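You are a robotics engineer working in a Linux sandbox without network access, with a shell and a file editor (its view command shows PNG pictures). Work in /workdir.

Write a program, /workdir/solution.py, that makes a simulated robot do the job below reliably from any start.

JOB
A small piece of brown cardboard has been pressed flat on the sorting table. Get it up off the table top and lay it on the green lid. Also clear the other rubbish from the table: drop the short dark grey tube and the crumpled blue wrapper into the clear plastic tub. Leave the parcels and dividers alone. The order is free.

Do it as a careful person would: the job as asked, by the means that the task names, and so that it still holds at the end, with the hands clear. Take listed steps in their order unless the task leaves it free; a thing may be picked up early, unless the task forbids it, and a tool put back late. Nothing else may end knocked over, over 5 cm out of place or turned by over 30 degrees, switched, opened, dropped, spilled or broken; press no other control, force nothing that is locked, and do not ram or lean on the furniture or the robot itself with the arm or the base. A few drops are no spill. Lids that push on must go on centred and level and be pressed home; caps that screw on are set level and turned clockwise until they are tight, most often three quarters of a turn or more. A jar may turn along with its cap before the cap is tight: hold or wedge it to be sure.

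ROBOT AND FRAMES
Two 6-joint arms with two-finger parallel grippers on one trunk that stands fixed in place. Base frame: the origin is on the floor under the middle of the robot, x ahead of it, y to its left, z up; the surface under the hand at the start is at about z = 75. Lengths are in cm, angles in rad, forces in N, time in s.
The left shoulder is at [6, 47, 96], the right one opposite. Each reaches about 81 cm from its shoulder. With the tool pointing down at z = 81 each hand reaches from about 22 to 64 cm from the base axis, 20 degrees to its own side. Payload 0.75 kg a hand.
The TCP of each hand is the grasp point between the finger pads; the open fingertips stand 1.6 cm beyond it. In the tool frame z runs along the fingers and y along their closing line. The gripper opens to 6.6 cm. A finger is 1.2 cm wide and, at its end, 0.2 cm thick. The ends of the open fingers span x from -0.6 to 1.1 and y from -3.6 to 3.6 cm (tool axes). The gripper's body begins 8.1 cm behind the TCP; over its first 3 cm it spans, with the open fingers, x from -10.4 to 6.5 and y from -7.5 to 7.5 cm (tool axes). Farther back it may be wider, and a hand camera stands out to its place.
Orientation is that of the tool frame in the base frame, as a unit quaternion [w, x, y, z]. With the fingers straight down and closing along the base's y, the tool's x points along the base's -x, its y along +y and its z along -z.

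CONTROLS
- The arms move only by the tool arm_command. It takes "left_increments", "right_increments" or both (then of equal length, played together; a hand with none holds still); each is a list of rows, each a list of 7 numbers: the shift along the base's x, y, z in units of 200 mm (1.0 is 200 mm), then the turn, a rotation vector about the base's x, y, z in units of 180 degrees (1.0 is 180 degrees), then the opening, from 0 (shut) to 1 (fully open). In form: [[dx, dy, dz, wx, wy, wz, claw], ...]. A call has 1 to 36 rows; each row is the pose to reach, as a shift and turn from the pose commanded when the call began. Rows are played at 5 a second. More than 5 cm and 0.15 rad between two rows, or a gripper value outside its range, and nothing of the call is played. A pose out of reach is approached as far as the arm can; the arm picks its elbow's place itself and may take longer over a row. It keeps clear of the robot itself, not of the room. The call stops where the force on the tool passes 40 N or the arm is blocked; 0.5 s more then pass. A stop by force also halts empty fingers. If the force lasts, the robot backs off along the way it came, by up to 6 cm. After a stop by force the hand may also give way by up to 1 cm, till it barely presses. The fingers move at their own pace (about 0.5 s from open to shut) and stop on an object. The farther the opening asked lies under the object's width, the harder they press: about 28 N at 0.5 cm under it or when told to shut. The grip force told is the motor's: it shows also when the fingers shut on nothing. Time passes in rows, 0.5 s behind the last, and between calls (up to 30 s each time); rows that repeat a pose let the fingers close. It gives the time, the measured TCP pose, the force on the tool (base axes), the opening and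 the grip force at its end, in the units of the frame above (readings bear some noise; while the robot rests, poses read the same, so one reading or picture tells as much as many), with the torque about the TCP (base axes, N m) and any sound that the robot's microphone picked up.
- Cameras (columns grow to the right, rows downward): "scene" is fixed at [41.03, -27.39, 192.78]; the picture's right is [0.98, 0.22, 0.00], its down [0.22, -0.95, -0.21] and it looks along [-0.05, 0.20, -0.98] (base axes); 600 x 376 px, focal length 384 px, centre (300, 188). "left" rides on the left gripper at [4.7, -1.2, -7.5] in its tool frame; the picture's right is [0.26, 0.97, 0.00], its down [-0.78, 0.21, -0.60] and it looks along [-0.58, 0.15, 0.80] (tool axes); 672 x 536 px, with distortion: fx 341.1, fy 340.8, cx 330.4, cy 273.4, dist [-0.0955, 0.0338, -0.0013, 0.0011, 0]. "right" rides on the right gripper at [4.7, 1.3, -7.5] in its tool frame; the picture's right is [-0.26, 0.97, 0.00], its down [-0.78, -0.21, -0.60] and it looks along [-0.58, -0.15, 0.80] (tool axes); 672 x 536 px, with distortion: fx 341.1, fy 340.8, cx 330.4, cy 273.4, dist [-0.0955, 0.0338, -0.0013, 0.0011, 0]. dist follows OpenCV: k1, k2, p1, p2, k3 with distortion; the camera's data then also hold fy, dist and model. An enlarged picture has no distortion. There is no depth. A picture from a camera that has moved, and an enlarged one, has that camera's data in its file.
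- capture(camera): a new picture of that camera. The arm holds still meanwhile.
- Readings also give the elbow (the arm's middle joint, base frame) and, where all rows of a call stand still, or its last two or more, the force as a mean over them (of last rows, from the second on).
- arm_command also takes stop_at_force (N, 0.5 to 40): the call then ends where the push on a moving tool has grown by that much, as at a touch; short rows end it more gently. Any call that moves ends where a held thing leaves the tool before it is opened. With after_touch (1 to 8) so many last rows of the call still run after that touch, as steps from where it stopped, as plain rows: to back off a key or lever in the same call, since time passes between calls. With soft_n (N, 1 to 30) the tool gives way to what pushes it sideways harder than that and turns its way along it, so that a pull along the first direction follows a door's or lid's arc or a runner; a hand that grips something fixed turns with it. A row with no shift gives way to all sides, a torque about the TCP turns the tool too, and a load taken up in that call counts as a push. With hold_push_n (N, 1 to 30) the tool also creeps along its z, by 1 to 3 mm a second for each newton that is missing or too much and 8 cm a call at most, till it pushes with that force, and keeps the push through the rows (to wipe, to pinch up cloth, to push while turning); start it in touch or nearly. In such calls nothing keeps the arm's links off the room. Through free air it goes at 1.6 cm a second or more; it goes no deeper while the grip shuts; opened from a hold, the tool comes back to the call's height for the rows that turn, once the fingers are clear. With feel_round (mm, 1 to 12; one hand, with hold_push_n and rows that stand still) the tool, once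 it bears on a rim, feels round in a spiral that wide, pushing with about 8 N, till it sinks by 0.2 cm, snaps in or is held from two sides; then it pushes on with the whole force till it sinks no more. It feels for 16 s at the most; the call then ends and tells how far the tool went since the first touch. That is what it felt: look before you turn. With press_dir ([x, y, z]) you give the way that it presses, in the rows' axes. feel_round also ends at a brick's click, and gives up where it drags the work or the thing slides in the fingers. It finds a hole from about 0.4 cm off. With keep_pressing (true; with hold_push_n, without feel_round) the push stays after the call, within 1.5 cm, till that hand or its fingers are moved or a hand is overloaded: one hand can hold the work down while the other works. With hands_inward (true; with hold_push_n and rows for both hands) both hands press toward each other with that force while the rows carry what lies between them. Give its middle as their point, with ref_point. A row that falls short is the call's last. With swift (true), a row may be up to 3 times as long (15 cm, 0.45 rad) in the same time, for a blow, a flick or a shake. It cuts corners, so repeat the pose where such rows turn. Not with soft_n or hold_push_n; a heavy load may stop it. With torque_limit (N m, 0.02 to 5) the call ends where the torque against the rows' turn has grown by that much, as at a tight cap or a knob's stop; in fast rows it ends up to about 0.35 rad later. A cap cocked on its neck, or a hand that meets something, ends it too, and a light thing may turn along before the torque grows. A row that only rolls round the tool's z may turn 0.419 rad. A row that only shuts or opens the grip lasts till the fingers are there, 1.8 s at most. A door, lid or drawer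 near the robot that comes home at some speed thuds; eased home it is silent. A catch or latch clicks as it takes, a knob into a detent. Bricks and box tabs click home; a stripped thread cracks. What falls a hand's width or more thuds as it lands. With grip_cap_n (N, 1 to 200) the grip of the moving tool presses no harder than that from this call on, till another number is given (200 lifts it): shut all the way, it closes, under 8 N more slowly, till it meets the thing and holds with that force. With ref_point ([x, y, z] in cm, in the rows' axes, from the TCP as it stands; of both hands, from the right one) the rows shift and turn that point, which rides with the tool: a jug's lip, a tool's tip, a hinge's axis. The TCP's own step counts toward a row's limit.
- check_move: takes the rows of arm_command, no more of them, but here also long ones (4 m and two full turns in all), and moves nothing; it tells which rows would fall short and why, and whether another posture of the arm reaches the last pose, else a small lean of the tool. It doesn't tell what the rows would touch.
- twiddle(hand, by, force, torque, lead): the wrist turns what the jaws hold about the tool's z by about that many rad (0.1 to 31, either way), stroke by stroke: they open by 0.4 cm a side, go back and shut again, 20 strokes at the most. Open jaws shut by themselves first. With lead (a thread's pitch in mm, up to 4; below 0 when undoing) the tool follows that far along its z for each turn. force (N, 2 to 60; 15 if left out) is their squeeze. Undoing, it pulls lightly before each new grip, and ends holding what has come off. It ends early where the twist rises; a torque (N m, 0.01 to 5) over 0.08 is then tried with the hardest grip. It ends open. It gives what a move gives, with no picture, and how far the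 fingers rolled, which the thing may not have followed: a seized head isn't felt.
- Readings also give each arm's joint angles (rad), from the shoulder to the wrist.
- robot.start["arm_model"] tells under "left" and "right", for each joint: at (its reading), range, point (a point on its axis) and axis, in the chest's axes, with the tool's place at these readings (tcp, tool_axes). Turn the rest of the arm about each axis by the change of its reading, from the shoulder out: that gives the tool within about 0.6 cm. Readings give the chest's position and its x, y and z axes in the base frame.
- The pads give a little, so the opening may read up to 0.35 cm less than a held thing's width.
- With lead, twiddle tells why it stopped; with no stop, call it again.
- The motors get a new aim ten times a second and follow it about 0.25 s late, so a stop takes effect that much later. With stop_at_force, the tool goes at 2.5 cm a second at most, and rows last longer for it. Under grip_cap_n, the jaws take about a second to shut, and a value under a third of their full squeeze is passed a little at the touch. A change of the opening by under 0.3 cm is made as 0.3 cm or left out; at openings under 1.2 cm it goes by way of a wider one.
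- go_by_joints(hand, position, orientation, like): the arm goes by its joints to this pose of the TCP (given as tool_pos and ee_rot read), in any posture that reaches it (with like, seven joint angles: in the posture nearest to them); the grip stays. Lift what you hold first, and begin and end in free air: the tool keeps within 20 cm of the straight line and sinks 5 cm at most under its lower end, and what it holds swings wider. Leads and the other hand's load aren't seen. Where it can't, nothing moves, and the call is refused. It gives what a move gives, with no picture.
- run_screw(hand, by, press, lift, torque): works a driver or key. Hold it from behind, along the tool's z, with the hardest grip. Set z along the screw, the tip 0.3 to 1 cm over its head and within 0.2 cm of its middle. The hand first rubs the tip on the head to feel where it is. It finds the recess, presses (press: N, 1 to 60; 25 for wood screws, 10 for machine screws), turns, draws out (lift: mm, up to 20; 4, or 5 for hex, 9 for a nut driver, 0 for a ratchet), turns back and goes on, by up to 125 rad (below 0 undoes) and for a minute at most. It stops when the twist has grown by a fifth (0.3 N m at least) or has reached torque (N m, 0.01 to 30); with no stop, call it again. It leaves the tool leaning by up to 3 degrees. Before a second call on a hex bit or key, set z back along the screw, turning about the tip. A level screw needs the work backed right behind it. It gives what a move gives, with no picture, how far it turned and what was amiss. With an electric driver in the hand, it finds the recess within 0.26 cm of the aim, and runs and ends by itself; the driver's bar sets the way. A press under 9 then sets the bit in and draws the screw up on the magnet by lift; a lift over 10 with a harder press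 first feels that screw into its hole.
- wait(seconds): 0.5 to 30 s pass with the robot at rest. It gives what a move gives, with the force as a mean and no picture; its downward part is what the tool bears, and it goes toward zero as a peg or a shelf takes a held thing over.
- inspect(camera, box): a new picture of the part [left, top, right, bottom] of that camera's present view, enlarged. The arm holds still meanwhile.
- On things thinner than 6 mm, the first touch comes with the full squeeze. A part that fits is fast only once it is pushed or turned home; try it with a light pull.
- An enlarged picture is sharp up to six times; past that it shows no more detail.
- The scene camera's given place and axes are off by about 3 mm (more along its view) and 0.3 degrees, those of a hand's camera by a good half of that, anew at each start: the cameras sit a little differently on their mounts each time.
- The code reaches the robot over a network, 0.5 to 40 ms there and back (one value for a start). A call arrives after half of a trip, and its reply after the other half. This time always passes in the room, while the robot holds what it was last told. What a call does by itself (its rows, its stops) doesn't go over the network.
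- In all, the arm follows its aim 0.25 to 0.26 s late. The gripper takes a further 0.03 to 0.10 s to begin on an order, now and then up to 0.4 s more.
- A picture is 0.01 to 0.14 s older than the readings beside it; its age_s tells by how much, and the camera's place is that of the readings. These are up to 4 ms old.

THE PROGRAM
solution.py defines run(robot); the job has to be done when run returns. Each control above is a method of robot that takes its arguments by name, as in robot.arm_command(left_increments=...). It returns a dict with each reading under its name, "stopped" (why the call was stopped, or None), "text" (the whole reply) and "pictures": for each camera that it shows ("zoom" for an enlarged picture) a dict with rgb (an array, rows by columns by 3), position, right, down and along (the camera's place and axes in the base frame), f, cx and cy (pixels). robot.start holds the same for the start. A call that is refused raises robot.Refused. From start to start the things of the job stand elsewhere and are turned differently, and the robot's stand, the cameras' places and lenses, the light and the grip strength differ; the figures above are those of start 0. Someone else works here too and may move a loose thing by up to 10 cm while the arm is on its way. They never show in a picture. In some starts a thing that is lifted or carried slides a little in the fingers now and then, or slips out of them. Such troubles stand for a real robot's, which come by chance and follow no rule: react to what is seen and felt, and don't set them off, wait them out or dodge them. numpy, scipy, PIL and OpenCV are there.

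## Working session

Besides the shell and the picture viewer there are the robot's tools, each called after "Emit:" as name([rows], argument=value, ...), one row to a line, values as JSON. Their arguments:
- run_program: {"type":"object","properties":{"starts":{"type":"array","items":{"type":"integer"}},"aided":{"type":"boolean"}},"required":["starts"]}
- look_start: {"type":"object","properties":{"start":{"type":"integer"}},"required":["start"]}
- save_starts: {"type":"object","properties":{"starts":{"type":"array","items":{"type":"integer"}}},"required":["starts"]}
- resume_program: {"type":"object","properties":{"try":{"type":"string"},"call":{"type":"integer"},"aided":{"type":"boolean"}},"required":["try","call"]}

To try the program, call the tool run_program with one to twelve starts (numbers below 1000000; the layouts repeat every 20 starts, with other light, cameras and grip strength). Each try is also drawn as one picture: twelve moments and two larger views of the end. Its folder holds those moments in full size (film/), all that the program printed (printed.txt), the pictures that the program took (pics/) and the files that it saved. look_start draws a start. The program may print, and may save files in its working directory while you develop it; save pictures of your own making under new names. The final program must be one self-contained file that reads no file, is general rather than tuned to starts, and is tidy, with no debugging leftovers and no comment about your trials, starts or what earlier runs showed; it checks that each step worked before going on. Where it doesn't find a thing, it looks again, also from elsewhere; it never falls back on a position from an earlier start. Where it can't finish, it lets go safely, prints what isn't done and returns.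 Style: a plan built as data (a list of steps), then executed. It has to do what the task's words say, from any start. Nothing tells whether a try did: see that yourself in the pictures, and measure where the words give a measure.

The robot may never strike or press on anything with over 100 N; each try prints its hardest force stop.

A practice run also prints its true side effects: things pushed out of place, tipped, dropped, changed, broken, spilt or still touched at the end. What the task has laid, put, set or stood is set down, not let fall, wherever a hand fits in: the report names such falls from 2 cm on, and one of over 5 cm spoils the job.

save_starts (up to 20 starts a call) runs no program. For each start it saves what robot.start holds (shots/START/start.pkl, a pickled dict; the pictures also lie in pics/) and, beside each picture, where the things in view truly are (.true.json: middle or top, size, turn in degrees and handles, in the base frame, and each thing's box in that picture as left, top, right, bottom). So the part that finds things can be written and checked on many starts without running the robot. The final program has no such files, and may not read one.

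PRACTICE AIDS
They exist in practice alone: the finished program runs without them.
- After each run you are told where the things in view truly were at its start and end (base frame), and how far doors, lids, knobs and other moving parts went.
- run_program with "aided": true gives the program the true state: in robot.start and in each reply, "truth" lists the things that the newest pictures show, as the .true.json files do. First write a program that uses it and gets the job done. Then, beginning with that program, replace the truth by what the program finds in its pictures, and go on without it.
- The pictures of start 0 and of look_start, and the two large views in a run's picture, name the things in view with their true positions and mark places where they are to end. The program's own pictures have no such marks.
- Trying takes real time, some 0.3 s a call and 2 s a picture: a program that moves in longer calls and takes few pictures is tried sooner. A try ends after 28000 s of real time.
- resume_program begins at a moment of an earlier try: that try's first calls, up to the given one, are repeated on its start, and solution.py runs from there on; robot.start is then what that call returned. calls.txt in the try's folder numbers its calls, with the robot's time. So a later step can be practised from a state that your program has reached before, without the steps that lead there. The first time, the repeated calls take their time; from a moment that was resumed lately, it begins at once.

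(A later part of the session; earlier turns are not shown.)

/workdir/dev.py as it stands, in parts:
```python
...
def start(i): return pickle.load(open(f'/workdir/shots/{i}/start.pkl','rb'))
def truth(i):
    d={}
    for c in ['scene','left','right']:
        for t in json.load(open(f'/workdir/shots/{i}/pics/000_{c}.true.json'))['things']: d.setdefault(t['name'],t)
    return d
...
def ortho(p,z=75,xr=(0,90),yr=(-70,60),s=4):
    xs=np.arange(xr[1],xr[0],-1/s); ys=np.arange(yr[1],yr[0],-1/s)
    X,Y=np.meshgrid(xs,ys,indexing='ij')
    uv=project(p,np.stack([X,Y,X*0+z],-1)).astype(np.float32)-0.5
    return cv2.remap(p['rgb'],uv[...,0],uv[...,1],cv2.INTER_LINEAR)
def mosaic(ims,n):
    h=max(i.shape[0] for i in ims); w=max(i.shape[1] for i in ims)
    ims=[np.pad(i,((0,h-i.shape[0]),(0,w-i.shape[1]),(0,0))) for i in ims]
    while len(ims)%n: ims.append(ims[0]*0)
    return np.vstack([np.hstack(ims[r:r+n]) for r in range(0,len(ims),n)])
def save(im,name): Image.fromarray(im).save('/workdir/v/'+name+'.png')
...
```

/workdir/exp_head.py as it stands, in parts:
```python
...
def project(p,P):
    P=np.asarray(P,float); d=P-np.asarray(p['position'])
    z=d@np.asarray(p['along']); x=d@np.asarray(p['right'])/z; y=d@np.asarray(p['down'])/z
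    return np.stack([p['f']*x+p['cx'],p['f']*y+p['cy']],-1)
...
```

Emit:
run_program(starts=[1,2,3,4,5,6,7,8,9,11,13,15], aided=true)

```text
start 1: the program ran to its end; ended at 62 s after 60 calls; force stops 0; side effects: none; picture: runs/007_start1/film.png
truly, at the start (base frame, cm): cardboard scrap middle [26.2, -29.9, 75.2], turned -108.0 degrees; storage bin lid middle [56.4, -29.0, 75.8], turned -10.0 degrees; spent roll core middle [33.0, 17.0, 75.8], turned -60.0 degrees; plastic tub middle [53.1, 12.1, 81.2], turned -112.0 degrees; crumpled wrapper middle [24.1, -6.5, 77.2], turned 149.0 degrees
truly, at the end (base frame, cm): cardboard scrap middle [26.2, -29.9, 75.2], turned -108.0 degrees; storage bin lid middle [56.4, -29.0, 75.8], turned -10.0 degrees; spent roll core middle [33.0, 17.0, 75.8], turned -60.0 degrees; plastic tub middle [53.1, 12.1, 81.2], turned -112.0 degrees; crumpled wrapper middle [24.1, -6.5, 77.2], turned 149.0 degrees; parcel middle [55.9, 68.9, 105.4], turned -86.0 degrees; parcel middle [55.4, 69.6, 96.5], turned -96.0 degrees; parcel middle [54.9, 71.3, 88.1], turned -85.0 degrees; parcel middle [53.2, 70.4, 79.5], turned -92.0 degrees

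start 2: the program ran to its end; ended at 60 s after 60 calls; force stops 0; side effects: none; picture: runs/007_start2/film.png
truly, at the start (base frame, cm): cardboard scrap middle [29.8, -19.0, 75.2], turned 55.0 degrees; storage bin lid middle [62.1, -28.5, 75.8], turned -153.0 degrees; spent roll core middle [38.0, 22.0, 75.8], turned -60.0 degrees; plastic tub middle [56.1, 13.4, 81.2], turned 152.0 degrees; crumpled wrapper middle [28.0, 5.4, 77.2], turned 111.0 degrees
truly, at the end (base frame, cm): cardboard scrap middle [29.8, -19.0, 75.2], turned 55.0 degrees; storage bin lid middle [62.1, -28.5, 75.8], turned -153.0 degrees; spent roll core middle [38.0, 22.0, 75.8], turned -60.0 degrees; plastic tub middle [56.1, 13.4, 81.2], turned 152.0 degrees; crumpled wrapper middle [28.0, 5.4, 77.2], turned 111.0 degrees; parcel middle [60.1, 72.2, 114.4], turned -97.0 degrees; parcel middle [60.9, 73.9, 105.4], turned -86.0 degrees; parcel middle [60.4, 74.5, 96.5], turned -96.0 degrees; parcel middle [59.9, 76.3, 88.1], turned -85.0 degrees

start 3: the program ran to its end; ended at 59 s after 60 calls; force stops 0; side effects: none; picture: runs/007_start3/film.png
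truly, at the start (base frame, cm): cardboard scrap middle [34.1, -21.4, 75.2], turned -173.0 degrees; storage bin lid middle [62.2, -26.3, 75.8], turned -65.0 degrees; spent roll core middle [38.0, 22.0, 75.8], turned -60.0 degrees; plastic tub middle [58.0, 6.4, 81.2], turned -113.0 degrees; crumpled wrapper middle [25.7, 9.4, 77.2], turned 123.0 degrees
truly, at the end (base frame, cm): cardboard scrap middle [34.1, -21.4, 75.2], turned -173.0 degrees; storage bin lid middle [62.2, -26.3, 75.8], turned -65.0 degrees; spent roll core middle [38.0, 22.0, 75.8], turned -60.0 degrees; plastic tub middle [58.0, 6.4, 81.2], turned -113.0 degrees; crumpled wrapper middle [25.7, 9.4, 77.2], turned 123.0 degrees; parcel middle [59.9, 76.3, 88.1], turned -85.0 degrees

start 4: the program ran to its end; ended at 58 s after 60 calls; force stops 0; side effects: none; picture: runs/007_start4/film.png
truly, at the start (base frame, cm): cardboard scrap middle [32.6, -26.6, 75.2], turned 18.0 degrees; storage bin lid middle [60.6, -22.7, 75.8], turned -69.0 degrees; spent roll core middle [38.0, 22.0, 75.8], turned -60.0 degrees; plastic tub middle [53.6, 16.0, 81.2], turned 145.0 degrees; crumpled wrapper middle [28.9, 19.3, 77.2], turned 100.0 degrees
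truly, at the end (base frame, cm): cardboard scrap middle [32.6, -26.6, 75.2], turned 18.0 degrees; storage bin lid middle [60.6, -22.7, 75.8], turned -69.0 degrees; spent roll core middle [38.0, 22.0, 75.8], turned -60.0 degrees; plastic tub middle [53.6, 16.0, 81.2], turned 145.0 degrees; crumpled wrapper middle [28.9, 19.3, 77.2], turned 100.0 degrees

start 5: the program ran to its end; ended at 62 s after 60 calls; force stops 0; side effects: none; picture: runs/007_start5/film.png
truly, at the start (base frame, cm): cardboard scrap middle [30.5, -11.6, 75.2], turned 18.0 degrees; storage bin lid middle [56.6, -24.5, 75.8], turned 167.0 degrees; spent roll core middle [43.0, 27.0, 75.8], turned -60.0 degrees; plastic tub middle [59.7, 13.9, 81.2], turned 124.0 degrees; crumpled wrapper middle [34.2, -0.3, 77.2], turned -83.0 degrees
truly, at the end (base frame, cm): cardboard scrap middle [30.5, -11.6, 75.2], turned 18.0 degrees; storage bin lid middle [56.6, -24.5, 75.8], turned 167.0 degrees; spent roll core middle [43.0, 27.0, 75.8], turned -60.0 degrees; plastic tub middle [59.7, 13.9, 81.2], turned 124.0 degrees; crumpled wrapper middle [34.2, -0.3, 77.2], turned -83.0 degrees

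start 6: the program ran to its end; ended at 62 s after 60 calls; force stops 0; side effects: none; picture: runs/007_start6/film.png
truly, at the start (base frame, cm): cardboard scrap middle [30.5, -9.1, 75.2], turned 54.0 degrees; storage bin lid middle [58.5, -23.7, 75.8], turned -61.0 degrees; spent roll core middle [38.0, 17.0, 75.8], turned -60.0 degrees; plastic tub middle [63.9, 8.2, 81.2], turned 76.0 degrees; crumpled wrapper middle [27.2, 5.7, 77.2], turned -53.0 degrees
truly, at the end (base frame, cm): cardboard scrap middle [30.2, -15.4, 75.2], turned 52.0 degrees; storage bin lid middle [58.5, -23.7, 75.8], turned -61.0 degrees; spent roll core middle [38.0, 17.0, 75.8], turned -60.0 degrees; plastic tub middle [63.9, 8.2, 81.2], turned 76.0 degrees; crumpled wrapper middle [27.2, 5.7, 77.2], turned -53.0 degrees; parcel middle [59.9, 71.3, 88.1], turned -85.0 degrees
moved cardboard scrap 80 [30.5 -9.1 75.2] [30.2, -15.4, 75.2] 52.0 21.4

start 7: the program ran to its end; ended at 62 s after 60 calls; force stops 0; side effects: none; picture: runs/007_start7/film.png
truly, at the start (base frame, cm): cardboard scrap middle [27.5, -10.6, 75.2], turned 140.0 degrees; storage bin lid middle [61.3, -23.4, 75.8], turned -11.0 degrees; spent roll core middle [38.0, 12.0, 75.8], turned -60.0 degrees; plastic tub middle [60.0, 10.4, 81.2], turned 136.0 degrees; crumpled wrapper middle [27.8, 1.9, 77.2], turned -127.0 degrees
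truly, at the end (base frame, cm): cardboard scrap middle [27.5, -10.6, 75.2], turned 140.0 degrees; storage bin lid middle [61.3, -23.4, 75.8], turned -11.0 degrees; spent roll core middle [38.0, 12.0, 75.8], turned -60.0 degrees; plastic tub middle [60.0, 10.4, 81.2], turned 136.0 degrees; crumpled wrapper middle [27.8, 1.9, 77.2], turned -127.0 degrees; parcel middle [60.9, 63.9, 105.4], turned -86.0 degrees; parcel middle [60.1, 62.2, 114.4], turned -97.0 degrees; parcel middle [60.4, 64.6, 96.5], turned -96.0 degrees; parcel middle [59.9, 66.3, 88.1], turned -85.0 degrees; parcel middle [58.2, 65.4, 79.5], turned -92.0 degrees

start 8: the program ran to its end; ended at 60 s after 60 calls; force stops 0; side effects: none; picture: runs/007_start8/film.png
truly, at the start (base frame, cm): cardboard scrap middle [26.4, -6.2, 75.2], turned 81.0 degrees; storage bin lid middle [58.2, -23.9, 75.8], turned 130.0 degrees; spent roll core middle [33.0, 22.0, 75.8], turned -60.0 degrees; plastic tub middle [54.2, 19.2, 81.2], turned 105.0 degrees; crumpled wrapper middle [36.7, 11.4, 77.2], turned -85.0 degrees
truly, at the end (base frame, cm): cardboard scrap middle [26.4, -6.2, 75.2], turned 81.0 degrees; storage bin lid middle [58.2, -23.9, 75.8], turned 130.0 degrees; spent roll core middle [33.0, 22.0, 75.8], turned -60.0 degrees; plastic tub middle [54.2, 19.2, 81.2], turned 105.0 degrees; crumpled wrapper middle [36.7, 11.4, 77.2], turned -85.0 degrees

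start 9: the program ran to its end; ended at 61 s after 60 calls; force stops 0; side effects: none; picture: runs/007_start9/film.png
truly, at the start (base frame, cm): cardboard scrap middle [26.6, -29.3, 75.2], turned -123.0 degrees; storage bin lid middle [52.0, -34.7, 75.8], turned -17.0 degrees; spent roll core middle [38.0, 12.0, 75.8], turned -60.0 degrees; plastic tub middle [60.9, -0.6, 81.2], turned -13.0 degrees; crumpled wrapper middle [29.2, 1.1, 77.2], turned -70.0 degrees
truly, at the end (base frame, cm): cardboard scrap middle [26.8, -39.3, 75.2], turned -120.0 degrees; storage bin lid middle [52.0, -34.7, 75.8], turned -17.0 degrees; spent roll core middle [38.0, 12.0, 75.8], turned -60.0 degrees; plastic tub middle [60.9, -0.6, 81.2], turned -13.0 degrees; crumpled wrapper middle [29.2, 1.1, 77.2], turned -70.0 degrees
moved cardboard scrap 80 [ 26.6 -29.3  75.2] [26.8, -39.3, 75.2] -120.0 19.7

start 11: the program ran to its end; ended at 61 s after 60 calls; force stops 0; side effects: none; picture: runs/007_start11/film.png
truly, at the start (base frame, cm): cardboard scrap middle [26.0, -26.8, 75.2], turned -90.0 degrees; storage bin lid middle [62.8, -29.2, 75.8], turned 116.0 degrees; spent roll core middle [38.0, 22.0, 75.8], turned -60.0 degrees; plastic tub middle [56.8, 17.5, 81.2], turned 12.0 degrees; crumpled wrapper middle [38.7, 13.4, 77.2], turned 165.0 degrees
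truly, at the end (base frame, cm): cardboard scrap middle [28.6, -34.2, 75.2], turned -87.0 degrees; storage bin lid middle [62.8, -29.2, 75.8], turned 116.0 degrees; spent roll core middle [38.0, 22.0, 75.8], turned -60.0 degrees; plastic tub middle [56.8, 17.5, 81.2], turned 12.0 degrees; crumpled wrapper middle [38.7, 13.4, 77.2], turned 165.0 degrees; parcel middle [60.1, 72.2, 114.4], turned -97.0 degrees; parcel middle [60.9, 73.9, 105.4], turned -86.0 degrees; parcel middle [60.4, 74.6, 96.5], turned -96.0 degrees; parcel middle [59.9, 76.3, 88.1], turned -85.0 degrees
moved cardboard scrap 80 [ 26.  -26.8  75.2] [28.6, -34.2, 75.2] -87.0 21.0

start 13: the program ran to its end; ended at 62 s after 60 calls; force stops 0; side effects: none; picture: runs/007_start13/film.png
truly, at the start (base frame, cm): cardboard scrap middle [24.0, -3.4, 75.2], turned -87.0 degrees; storage bin lid middle [49.3, -23.1, 75.8], turned -102.0 degrees; spent roll core middle [33.0, 22.0, 75.8], turned -60.0 degrees; plastic tub middle [54.7, 13.0, 81.2], turned 1.0 degrees; crumpled wrapper middle [40.9, 2.7, 77.2], turned -5.0 degrees
truly, at the end (base frame, cm): cardboard scrap middle [20.3, 0.4, 75.2], turned -86.0 degrees; storage bin lid middle [49.3, -23.1, 75.8], turned -102.0 degrees; spent roll core middle [33.0, 22.0, 75.8], turned -60.0 degrees; plastic tub middle [54.7, 13.0, 81.2], turned 1.0 degrees; crumpled wrapper middle [40.9, 2.7, 77.2], turned -5.0 degrees; parcel middle [55.1, 72.2, 114.4], turned -97.0 degrees; parcel middle [55.9, 73.9, 105.4], turned -86.0 degrees; parcel middle [55.4, 74.6, 96.5], turned -96.0 degrees; parcel middle [54.9, 76.3, 88.1], turned -85.0 degrees; parcel middle [53.2, 75.4, 79.5], turned -92.0 degrees
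moved cardboard scrap 80 [24.  -3.4 75.2] [20.3, 0.4, 75.2] -86.0 21.1

start 15: the program ran to its end; ended at 62 s after 60 calls; force stops 0; side effects: none; picture: runs/007_start15/film.png
truly, at the start (base frame, cm): cardboard scrap middle [27.1, -19.0, 75.2], turned 58.0 degrees; storage bin lid middle [55.4, -41.7, 75.8], turned -108.0 degrees; spent roll core middle [38.0, 12.0, 75.8], turned -60.0 degrees; plastic tub middle [52.4, 11.5, 81.2], turned -125.0 degrees; crumpled wrapper middle [26.9, -1.5, 77.2], turned -74.0 degrees
truly, at the end (base frame, cm): cardboard scrap middle [27.1, -19.0, 75.2], turned 58.0 degrees; storage bin lid middle [55.4, -41.7, 75.8], turned -108.0 degrees; spent roll core middle [38.0, 12.0, 75.8], turned -60.0 degrees; plastic tub middle [52.4, 11.5, 81.2], turned -125.0 degrees; crumpled wrapper middle [26.9, -1.5, 77.2], turned -74.0 degrees
```

```bash
cd /workdir; cat > reg.py <<'E'
from dev import *
from scipy.spatial.transform import Rotation as Rot
from scipy.optimize import least_squares
import sys,glob
np.set_printoptions(precision=2,suppress=True,linewidth=200)
def mat(q): return Rot.from_quat([q[1],q[2],q[3],q[0]]).as_matrix()
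def moved(p,x,tcp):
    R=Rot.from_rotvec(np.radians(x[:3])).as_matrix(); q=dict(p)
    for k in('right','down','along'): q[k]=R@p[k]
    q['position']=R@(p['position']-tcp)+tcp+x[3:]; return q
def feat(im,s,sig=0.15,big=1.0):
    L=np.log(cv2.GaussianBlur(im.astype(np.float32),(0,0),sig*s)+4)
    rb=L[...,0]-L[...,2]; rg=L[...,0]-L[...,1]
    ok=(im.sum(-1)>0)
    cand=ok&(rb>0.45)&(im[...,0]>50)
    m=ok&(abs(rb-np.median(rb[cand]))<0.25)&(abs(rg-np.median(rg[cand]))<0.1)&(L[...,0]>np.median(L[...,0][cand])-0.5)
    m=cv2.erode(m.astype(np.uint8),np.ones((int(1.2*s)|1,)*2,np.uint8)).astype(np.float32)
    g=L[...,1]+L[...,2]*0.7-0.7*L[...,0]
    lo=cv2.GaussianBlur(g*m,(0,0),big*s)/np.maximum(cv2.GaussianBlur(m,(0,0),big*s),1e-3)
    return (g-lo)*m,m
if __name__=='__main__':
  ims=[]
  for i in (2,3,6):
    L={l['tag']:l for l in pickle.load(open(f'runs/007_start{i}/log.pkl','rb'))}
    c=truth(i)['cardboard scrap']['centre']; s=8
    kw=dict(s=s,xr=(c[0]-12,c[0]+25),yr=(c[1]-20,c[1]+20))
    for t in ['refR','cardboard scrap','cardboard scrap 98','cardboard scrap 85','cardboard scrap 78.6']:
        f,m=feat(ortho(L[t]['pic'],**kw),s)
        ims.append(np.dstack([np.clip(128+f*1500,0,255).astype(np.uint8)]*3))
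  save(mosaic(ims,5),'a')
E
python3 reg.py
```

```text
(no output)
```

View /workdir/v/a.png

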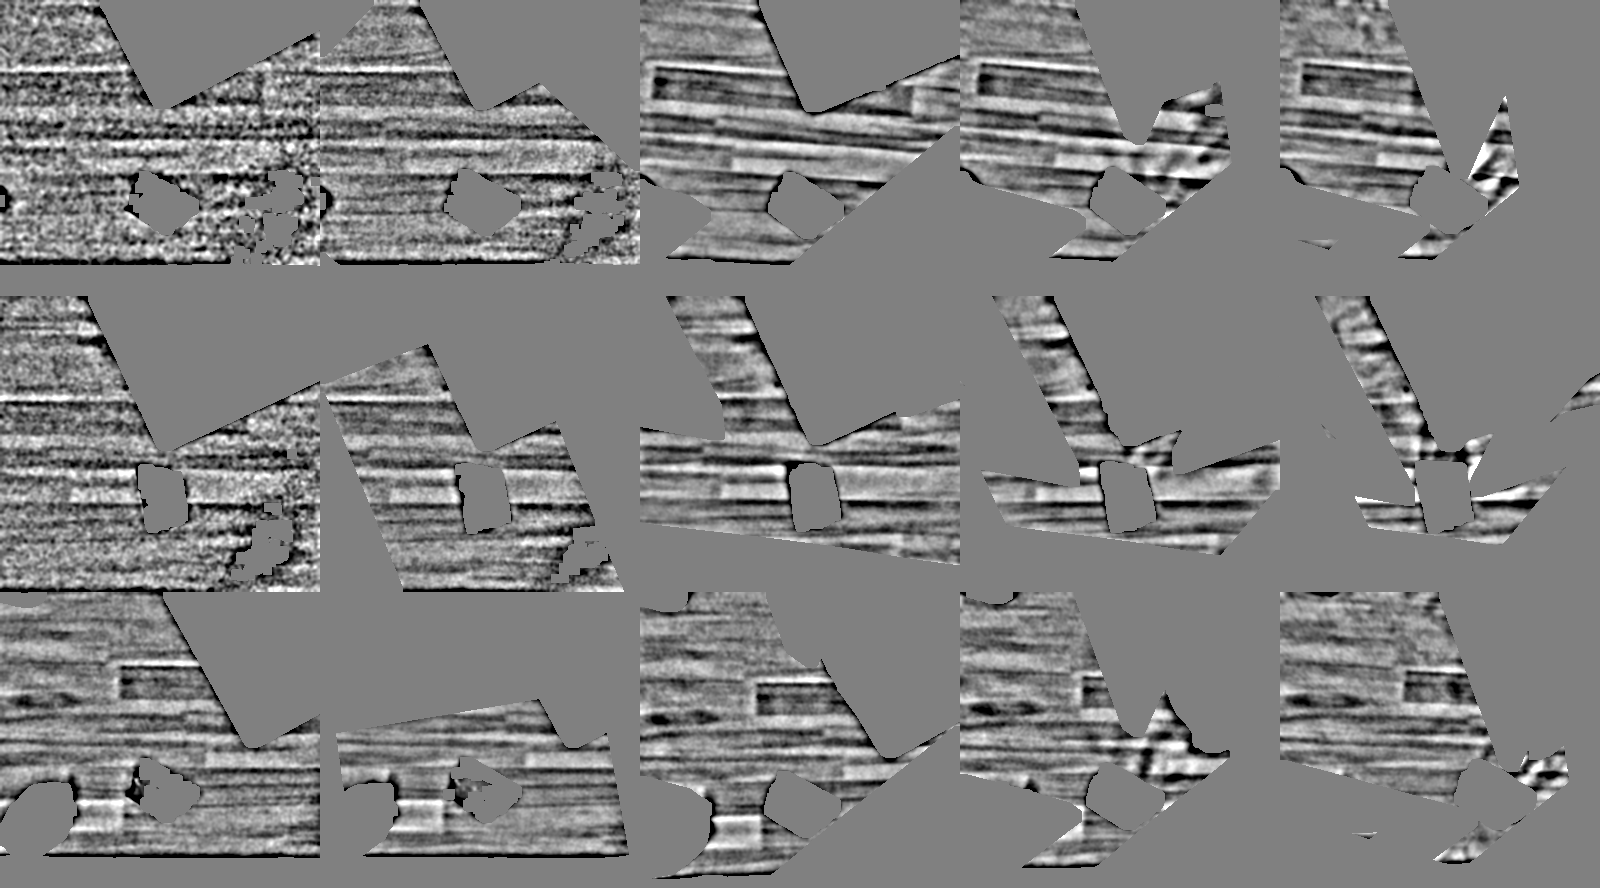

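```bash
cd /workdir; python3 -c "
from dev import *
ims=[]
for i in (1,2,4,8,13,15):
    L={l['tag']:l for l in pickle.load(open(f'runs/007_start{i}/log.pkl','rb'))}
    for t in ['cardboard scrap 92','cardboard scrap 78.6','crumpled wrapper 83','spent roll core 83','plastic tub']:
        im=L[t]['pic']['rgb']; ims.append(cv2.resize(im,(320,int(320*im.shape[0]/im.shape[1])),interpolation=cv2.INTER_AREA))
save(mosaic(ims,5),'a')
"
```

```text
(no output)
```

View /workdir/v/a.png

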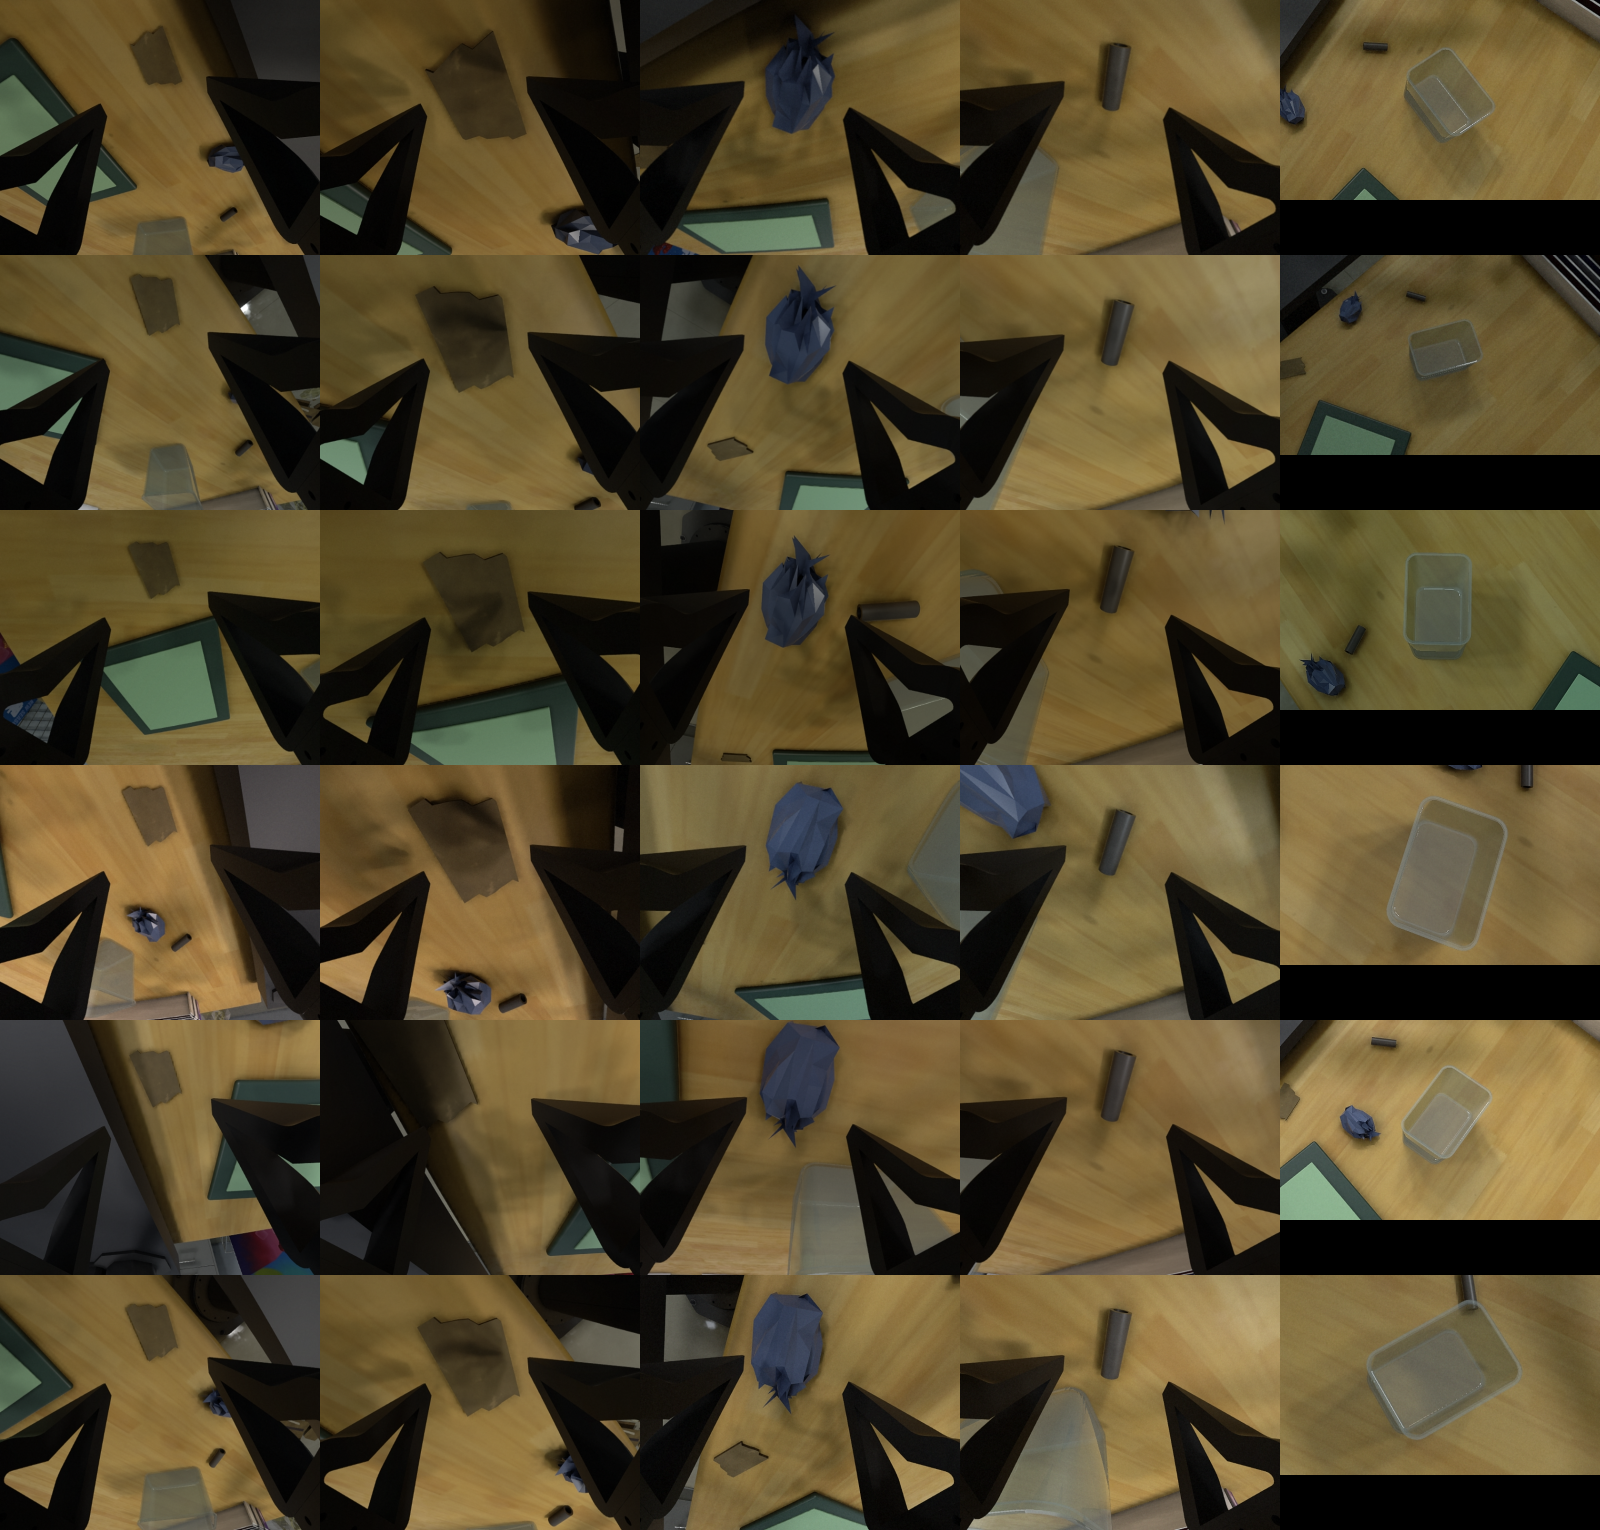

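```bash
cd /workdir; cat > col.py <<'E'
from dev import *
def shades(im,sig=1):
    L=np.log(cv2.GaussianBlur(im.astype(np.float32),(0,0),sig)+2)
    F=np.dstack([L[...,2]-(L[...,0]+L[...,1])/2, L[...,1]-L[...,0], (L[...,0]+L[...,1])/2])
    wood=(F[...,0]<-0.45)&(F[...,2]>np.log(45))&(F[...,1]>-0.7)
    m=np.median(F[wood],0)
    return F-m,m
def vis(a,lo,hi): return cv2.applyColorMap(np.clip((a-lo)/(hi-lo)*255,0,255).astype(np.uint8),cv2.COLORMAP_TURBO)[...,::-1]
if __name__=='__main__':
  ims=[]
  for i in (1,2,4,8,13,15):
    L={l['tag']:l for l in pickle.load(open(f'runs/007_start{i}/log.pkl','rb'))}
    for t in ['cardboard scrap 92','cardboard scrap 78.6','cardboard scrap','now','plastic tub']:
        F,m=shades(L[t]['pic']['rgb']); print(i,t,m.round(2))
        im=vis(F[...,0],-0.4,0.8); ims.append(cv2.resize(im,(320,int(320*im.shape[0]/im.shape[1])),interpolation=cv2.INTER_AREA))
  save(mosaic(ims,5),'a')
E
python3 col.py | paste - - - - - | sed 's/cardboard scrap//g'
```

```text
1  92 [-0.79 -0.23  4.64]	1  78.6 [-0.82 -0.23  4.45]	1  [-0.7  -0.18  4.6 ]	1 now [-0.67 -0.17  4.78]	1 plastic tub [-0.66 -0.17  4.79]
2  92 [-0.68 -0.17  4.64]	2  78.6 [-0.69 -0.17  4.61]	2  [-0.64 -0.16  4.5 ]	2 now [-0.65 -0.15  4.54]	2 plastic tub [-0.63 -0.15  4.56]
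4  92 [-0.79 -0.17  4.53]	4  78.6 [-0.84 -0.17  4.43]	4  [-0.72 -0.08  4.48]	4 now [-0.67 -0.08  4.61]	4 plastic tub [-0.66 -0.07  4.65]
8  92 [-0.69 -0.25  4.93]	8  78.6 [-0.69 -0.25  4.67]	8  [-0.6  -0.18  4.84]	8 now [-0.59 -0.18  4.91]	8 plastic tub [-0.58 -0.17  4.81]
13  92 [-0.64 -0.19  4.82]	13  78.6 [-0.65 -0.19  4.78]	13  [-0.58 -0.18  5.02]	13 now [-0.61 -0.18  5.03]	13 plastic tub [-0.6  -0.18  5.06]
15  92 [-0.69 -0.2   4.77]	15  78.6 [-0.69 -0.2   4.7 ]	15  [-0.62 -0.16  4.68]	15 now [-0.59 -0.16  4.81]	15 plastic tub [-0.58 -0.15  4.8 ]
```

View /workdir/v/a.png

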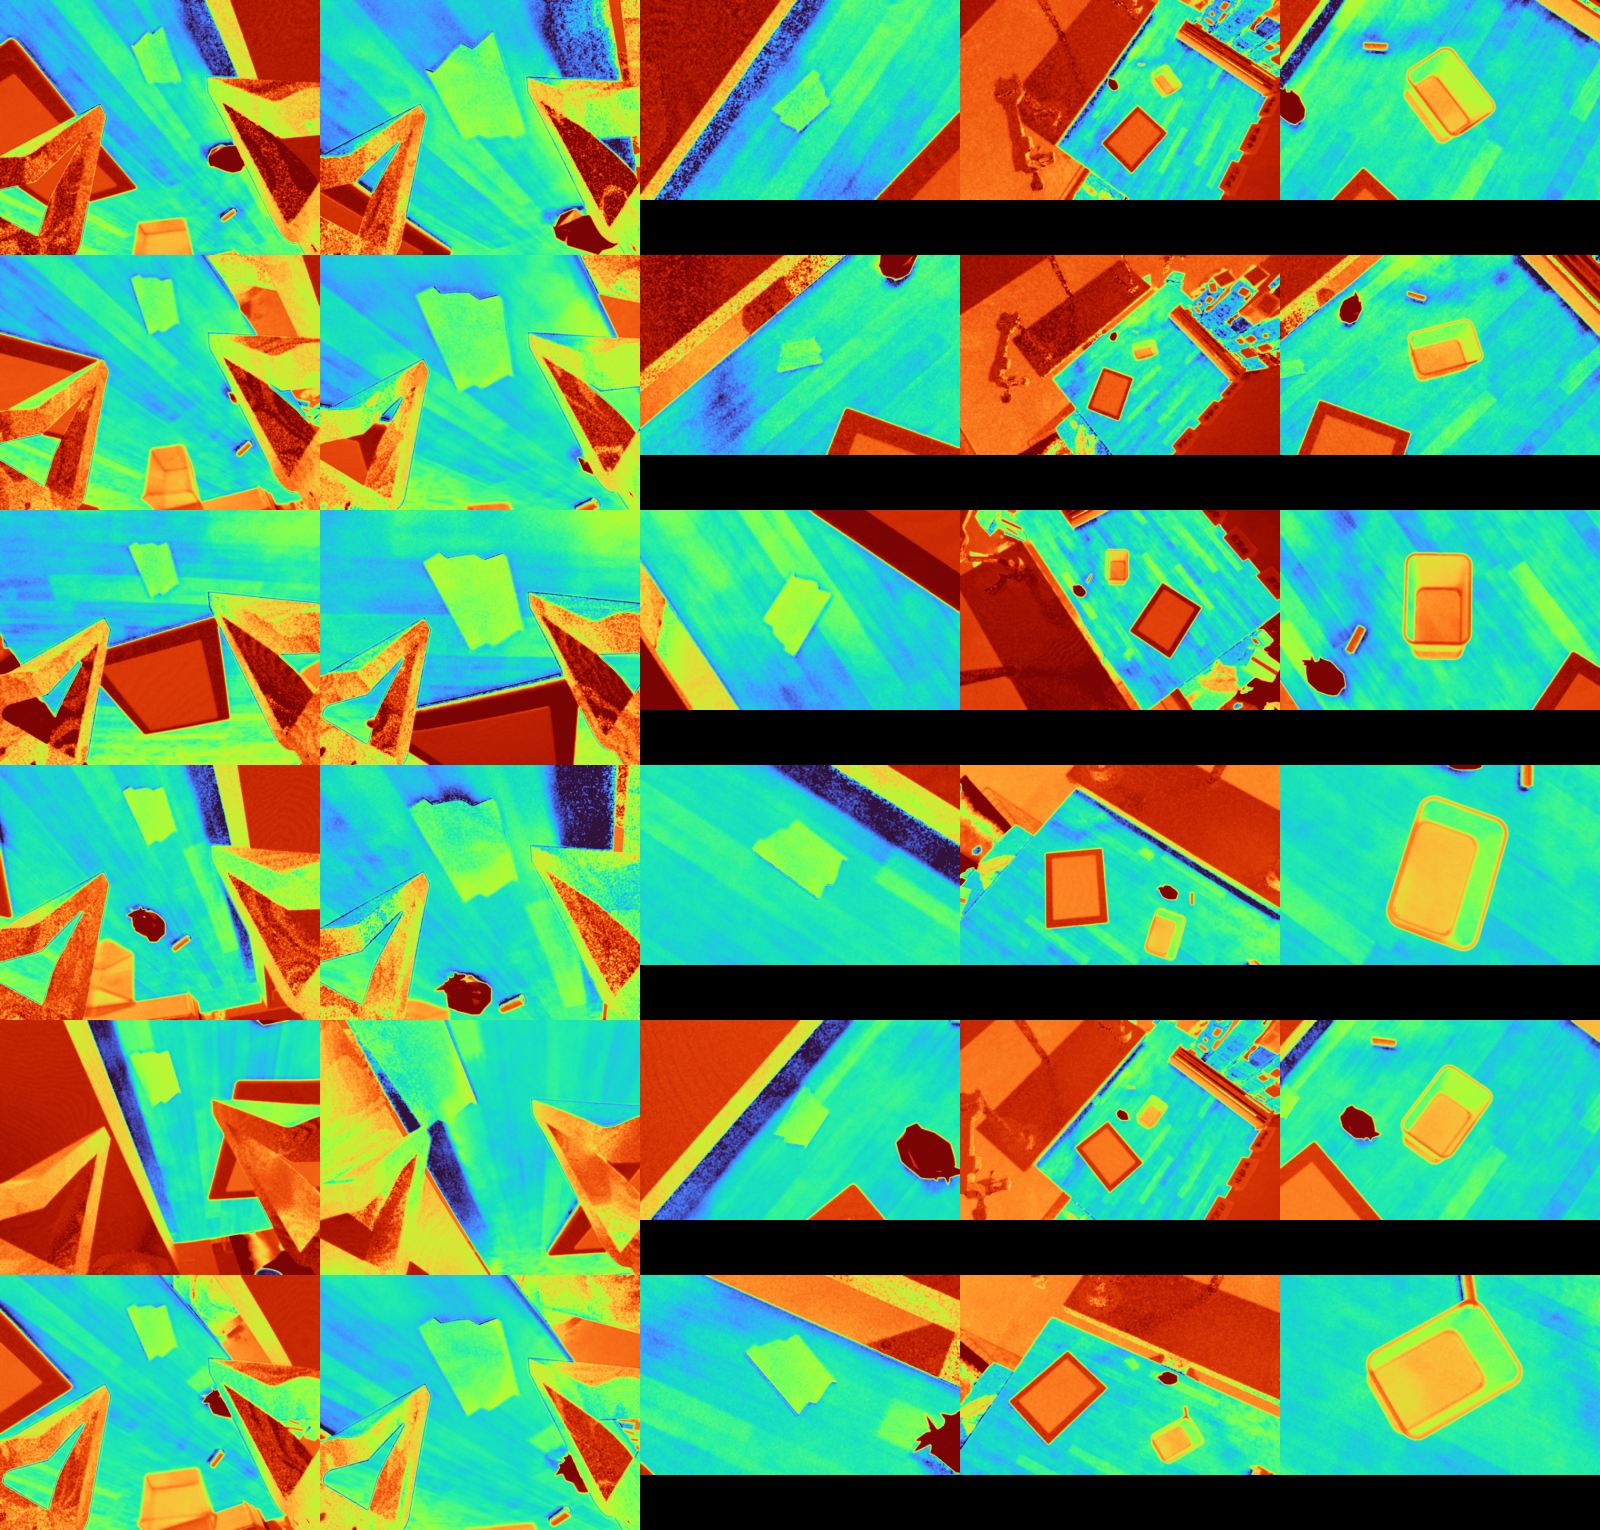

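```bash
cd /workdir; cat > col2.py <<'E'
from col import *
ims=[]
for i in (1,2,4,8,13):
    L={l['tag']:l for l in pickle.load(open(f'runs/007_start{i}/log.pkl','rb'))}
    for t in ['cardboard scrap 92','cardboard scrap 78.6','cardboard scrap','now','spent roll core 83']:
        F,m=shades(L[t]['pic']['rgb'],1.5 if t!='now' else 0.8)
        im=vis(F[...,0]-0.25*F[...,2],-0.4,0.8); ims.append(cv2.resize(im,(320,int(320*im.shape[0]/im.shape[1])),interpolation=cv2.INTER_AREA))
save(mosaic(ims,5),'a')
S={}
for i in range(20):
    p=start(i)['pictures']['scene']; F,m=shades(p['rgb'],0.8); T=truth(i)
    for n,t in T.items():
        c=np.array(t['centre']); pts={n:c}
        if 'lid' in n:
            a=np.radians(t['yaw']); pts['rim']=c+11.7*np.array([np.cos(a),np.sin(a),0])
        for k,c in pts.items():
            u,v=project(p,c).astype(int); f=F[v-2:v+3,u-2:u+3].reshape(-1,3)
            S.setdefault(k,[]).append(np.median(f,0) if 'core' not in k else f[np.argsort(f[:,2])[:6]].mean(0))
for k,v in S.items(): print(k,np.percentile(v,[5,25,50,75,95],axis=0).T.round(2).tolist())
E
python3 col2.py
```

```text
cardboard scrap [[0.08, 0.09, 0.12, 0.13, 0.15], [0.01, 0.02, 0.03, 0.03, 0.04], [-0.71, -0.64, -0.61, -0.56, -0.51]]
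storage bin lid [[0.51, 0.54, 0.55, 0.56, 0.59], [0.41, 0.43, 0.44, 0.44, 0.45], [-0.18, -0.12, -0.11, -0.07, -0.02]]
rim [[0.64, 0.68, 0.71, 0.73, 0.78], [0.41, 0.46, 0.51, 0.54, 0.57], [-1.21, -1.19, -1.13, -0.97, -0.79]]
spent roll core [[0.17, 0.21, 0.29, 0.36, 0.44], [0.01, 0.04, 0.06, 0.09, 0.11], [-1.34, -1.27, -1.13, -0.97, -0.45]]
plastic tub [[0.4, 0.44, 0.47, 0.49, 0.51], [0.12, 0.13, 0.14, 0.15, 0.15], [-0.23, -0.2, -0.16, -0.16, -0.13]]
crumpled wrapper [[0.97, 1.03, 1.06, 1.09, 1.15], [0.33, 0.34, 0.37, 0.39, 0.42], [-1.2, -1.02, -0.93, -0.81, -0.66]]
```

View /workdir/v/a.png

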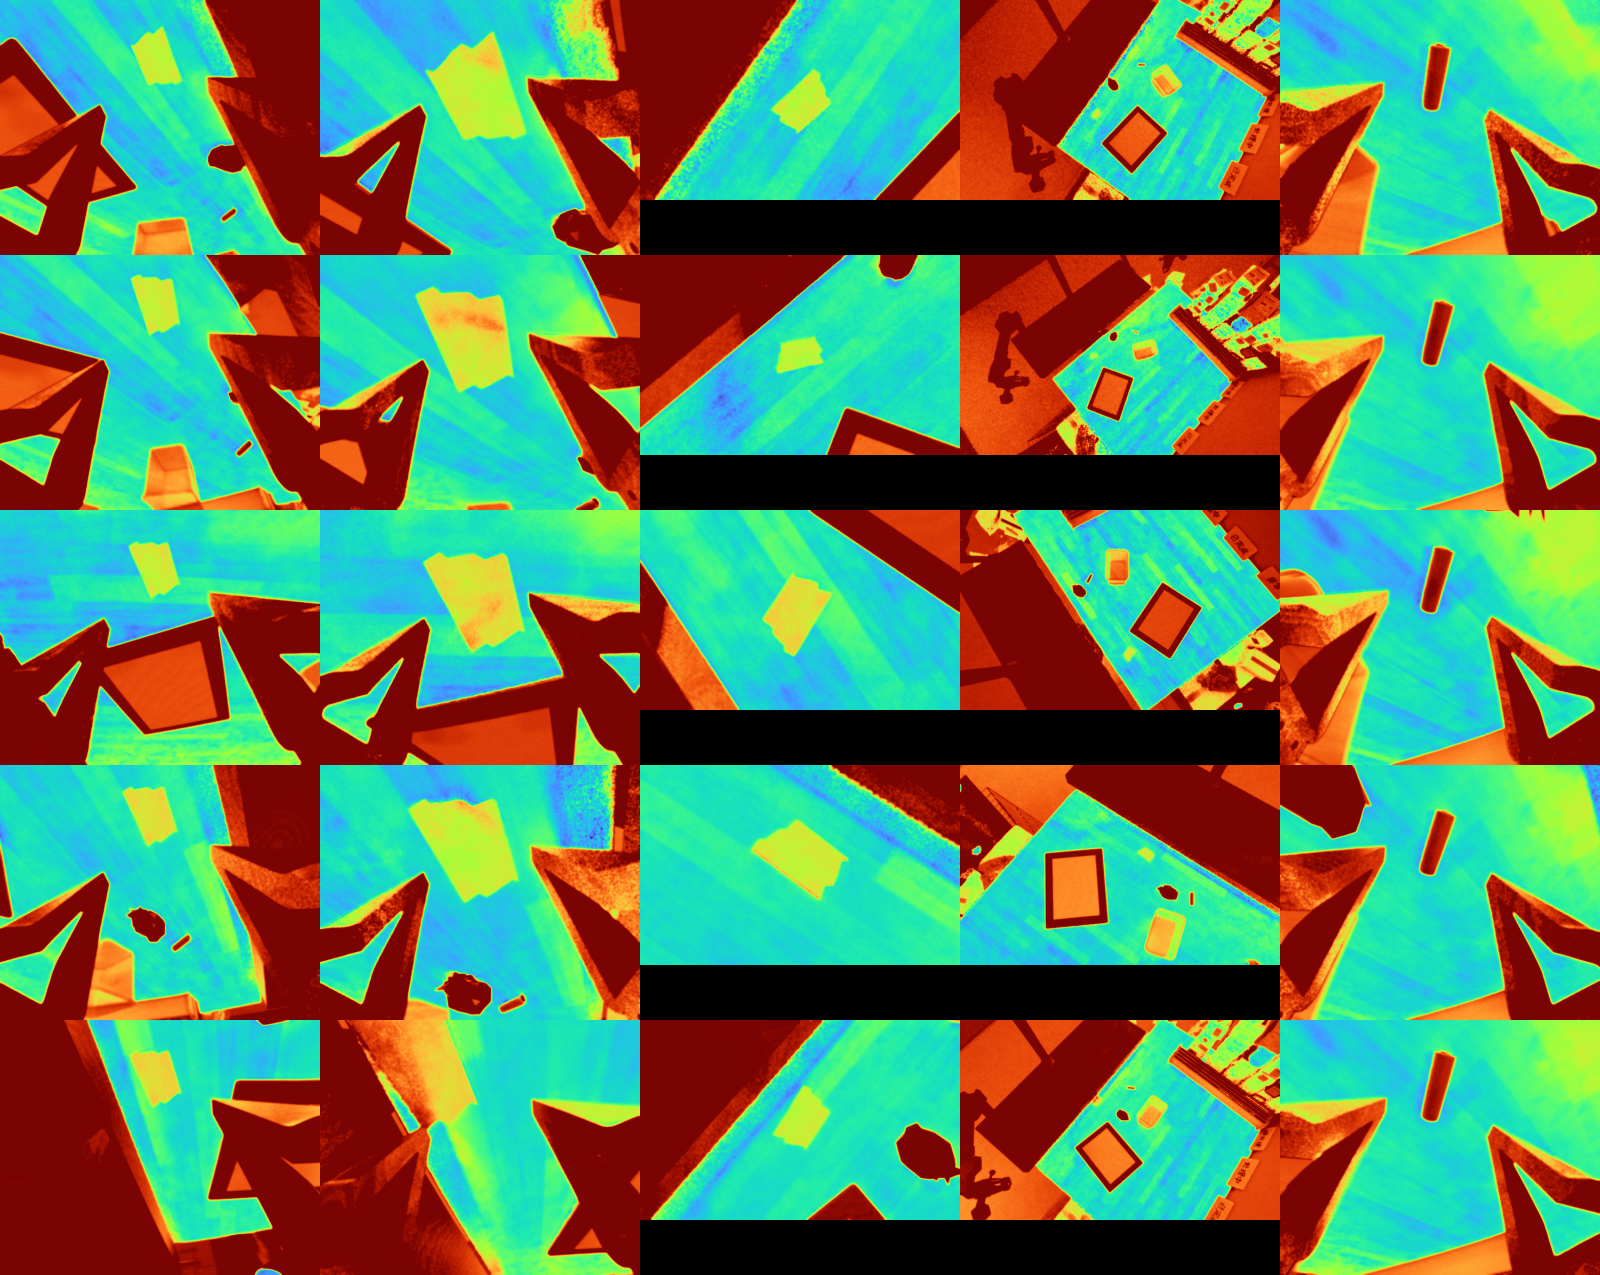

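```bash
cd /workdir; cat > shp.py <<'E'
from col import *
def local(p,c,yaw,z,half,s):
    a=np.radians(yaw); g=(np.arange(2*half*s)+0.5)/s-half
    U,V=np.meshgrid(g,-g)
    P=np.stack([c[0]+U*np.cos(a)-V*np.sin(a),c[1]+U*np.sin(a)+V*np.cos(a),U*0+z],-1)
    uv=project(p,P).astype(np.float32)-0.5
    im=cv2.remap(p['rgb'],uv[...,0],uv[...,1],cv2.INTER_CUBIC); im=(255*(im/255.)**0.7).astype(np.uint8)
    for x in range(2*half):
        for y in range(2*half): cv2.circle(im,(x*s,y*s),2 if x==y==half else 0,(255,0,0) if x==y==half else (0,255,255),-1)
    return im
ims=[]
for n,tag,z,half,s,st in [('cardboard scrap','cardboard scrap 80',75.4,6,32,(2,4,7,15)),('crumpled wrapper','crumpled wrapper',77.2,6,32,(4,5,8,6)),('plastic tub','plastic tub',87.5,12,16,(8,15,5,6))]:
  for i in st:
    L={l['tag']:l for l in pickle.load(open(f'runs/007_start{i}/log.pkl','rb'))}
    t=truth(i)[n]
    ims.append(local(L[tag]['pic'],t['centre'],t['yaw'],z,half,s))
save(mosaic(ims,4),'a')
E
python3 shp.py
```

```text
(no output)
```

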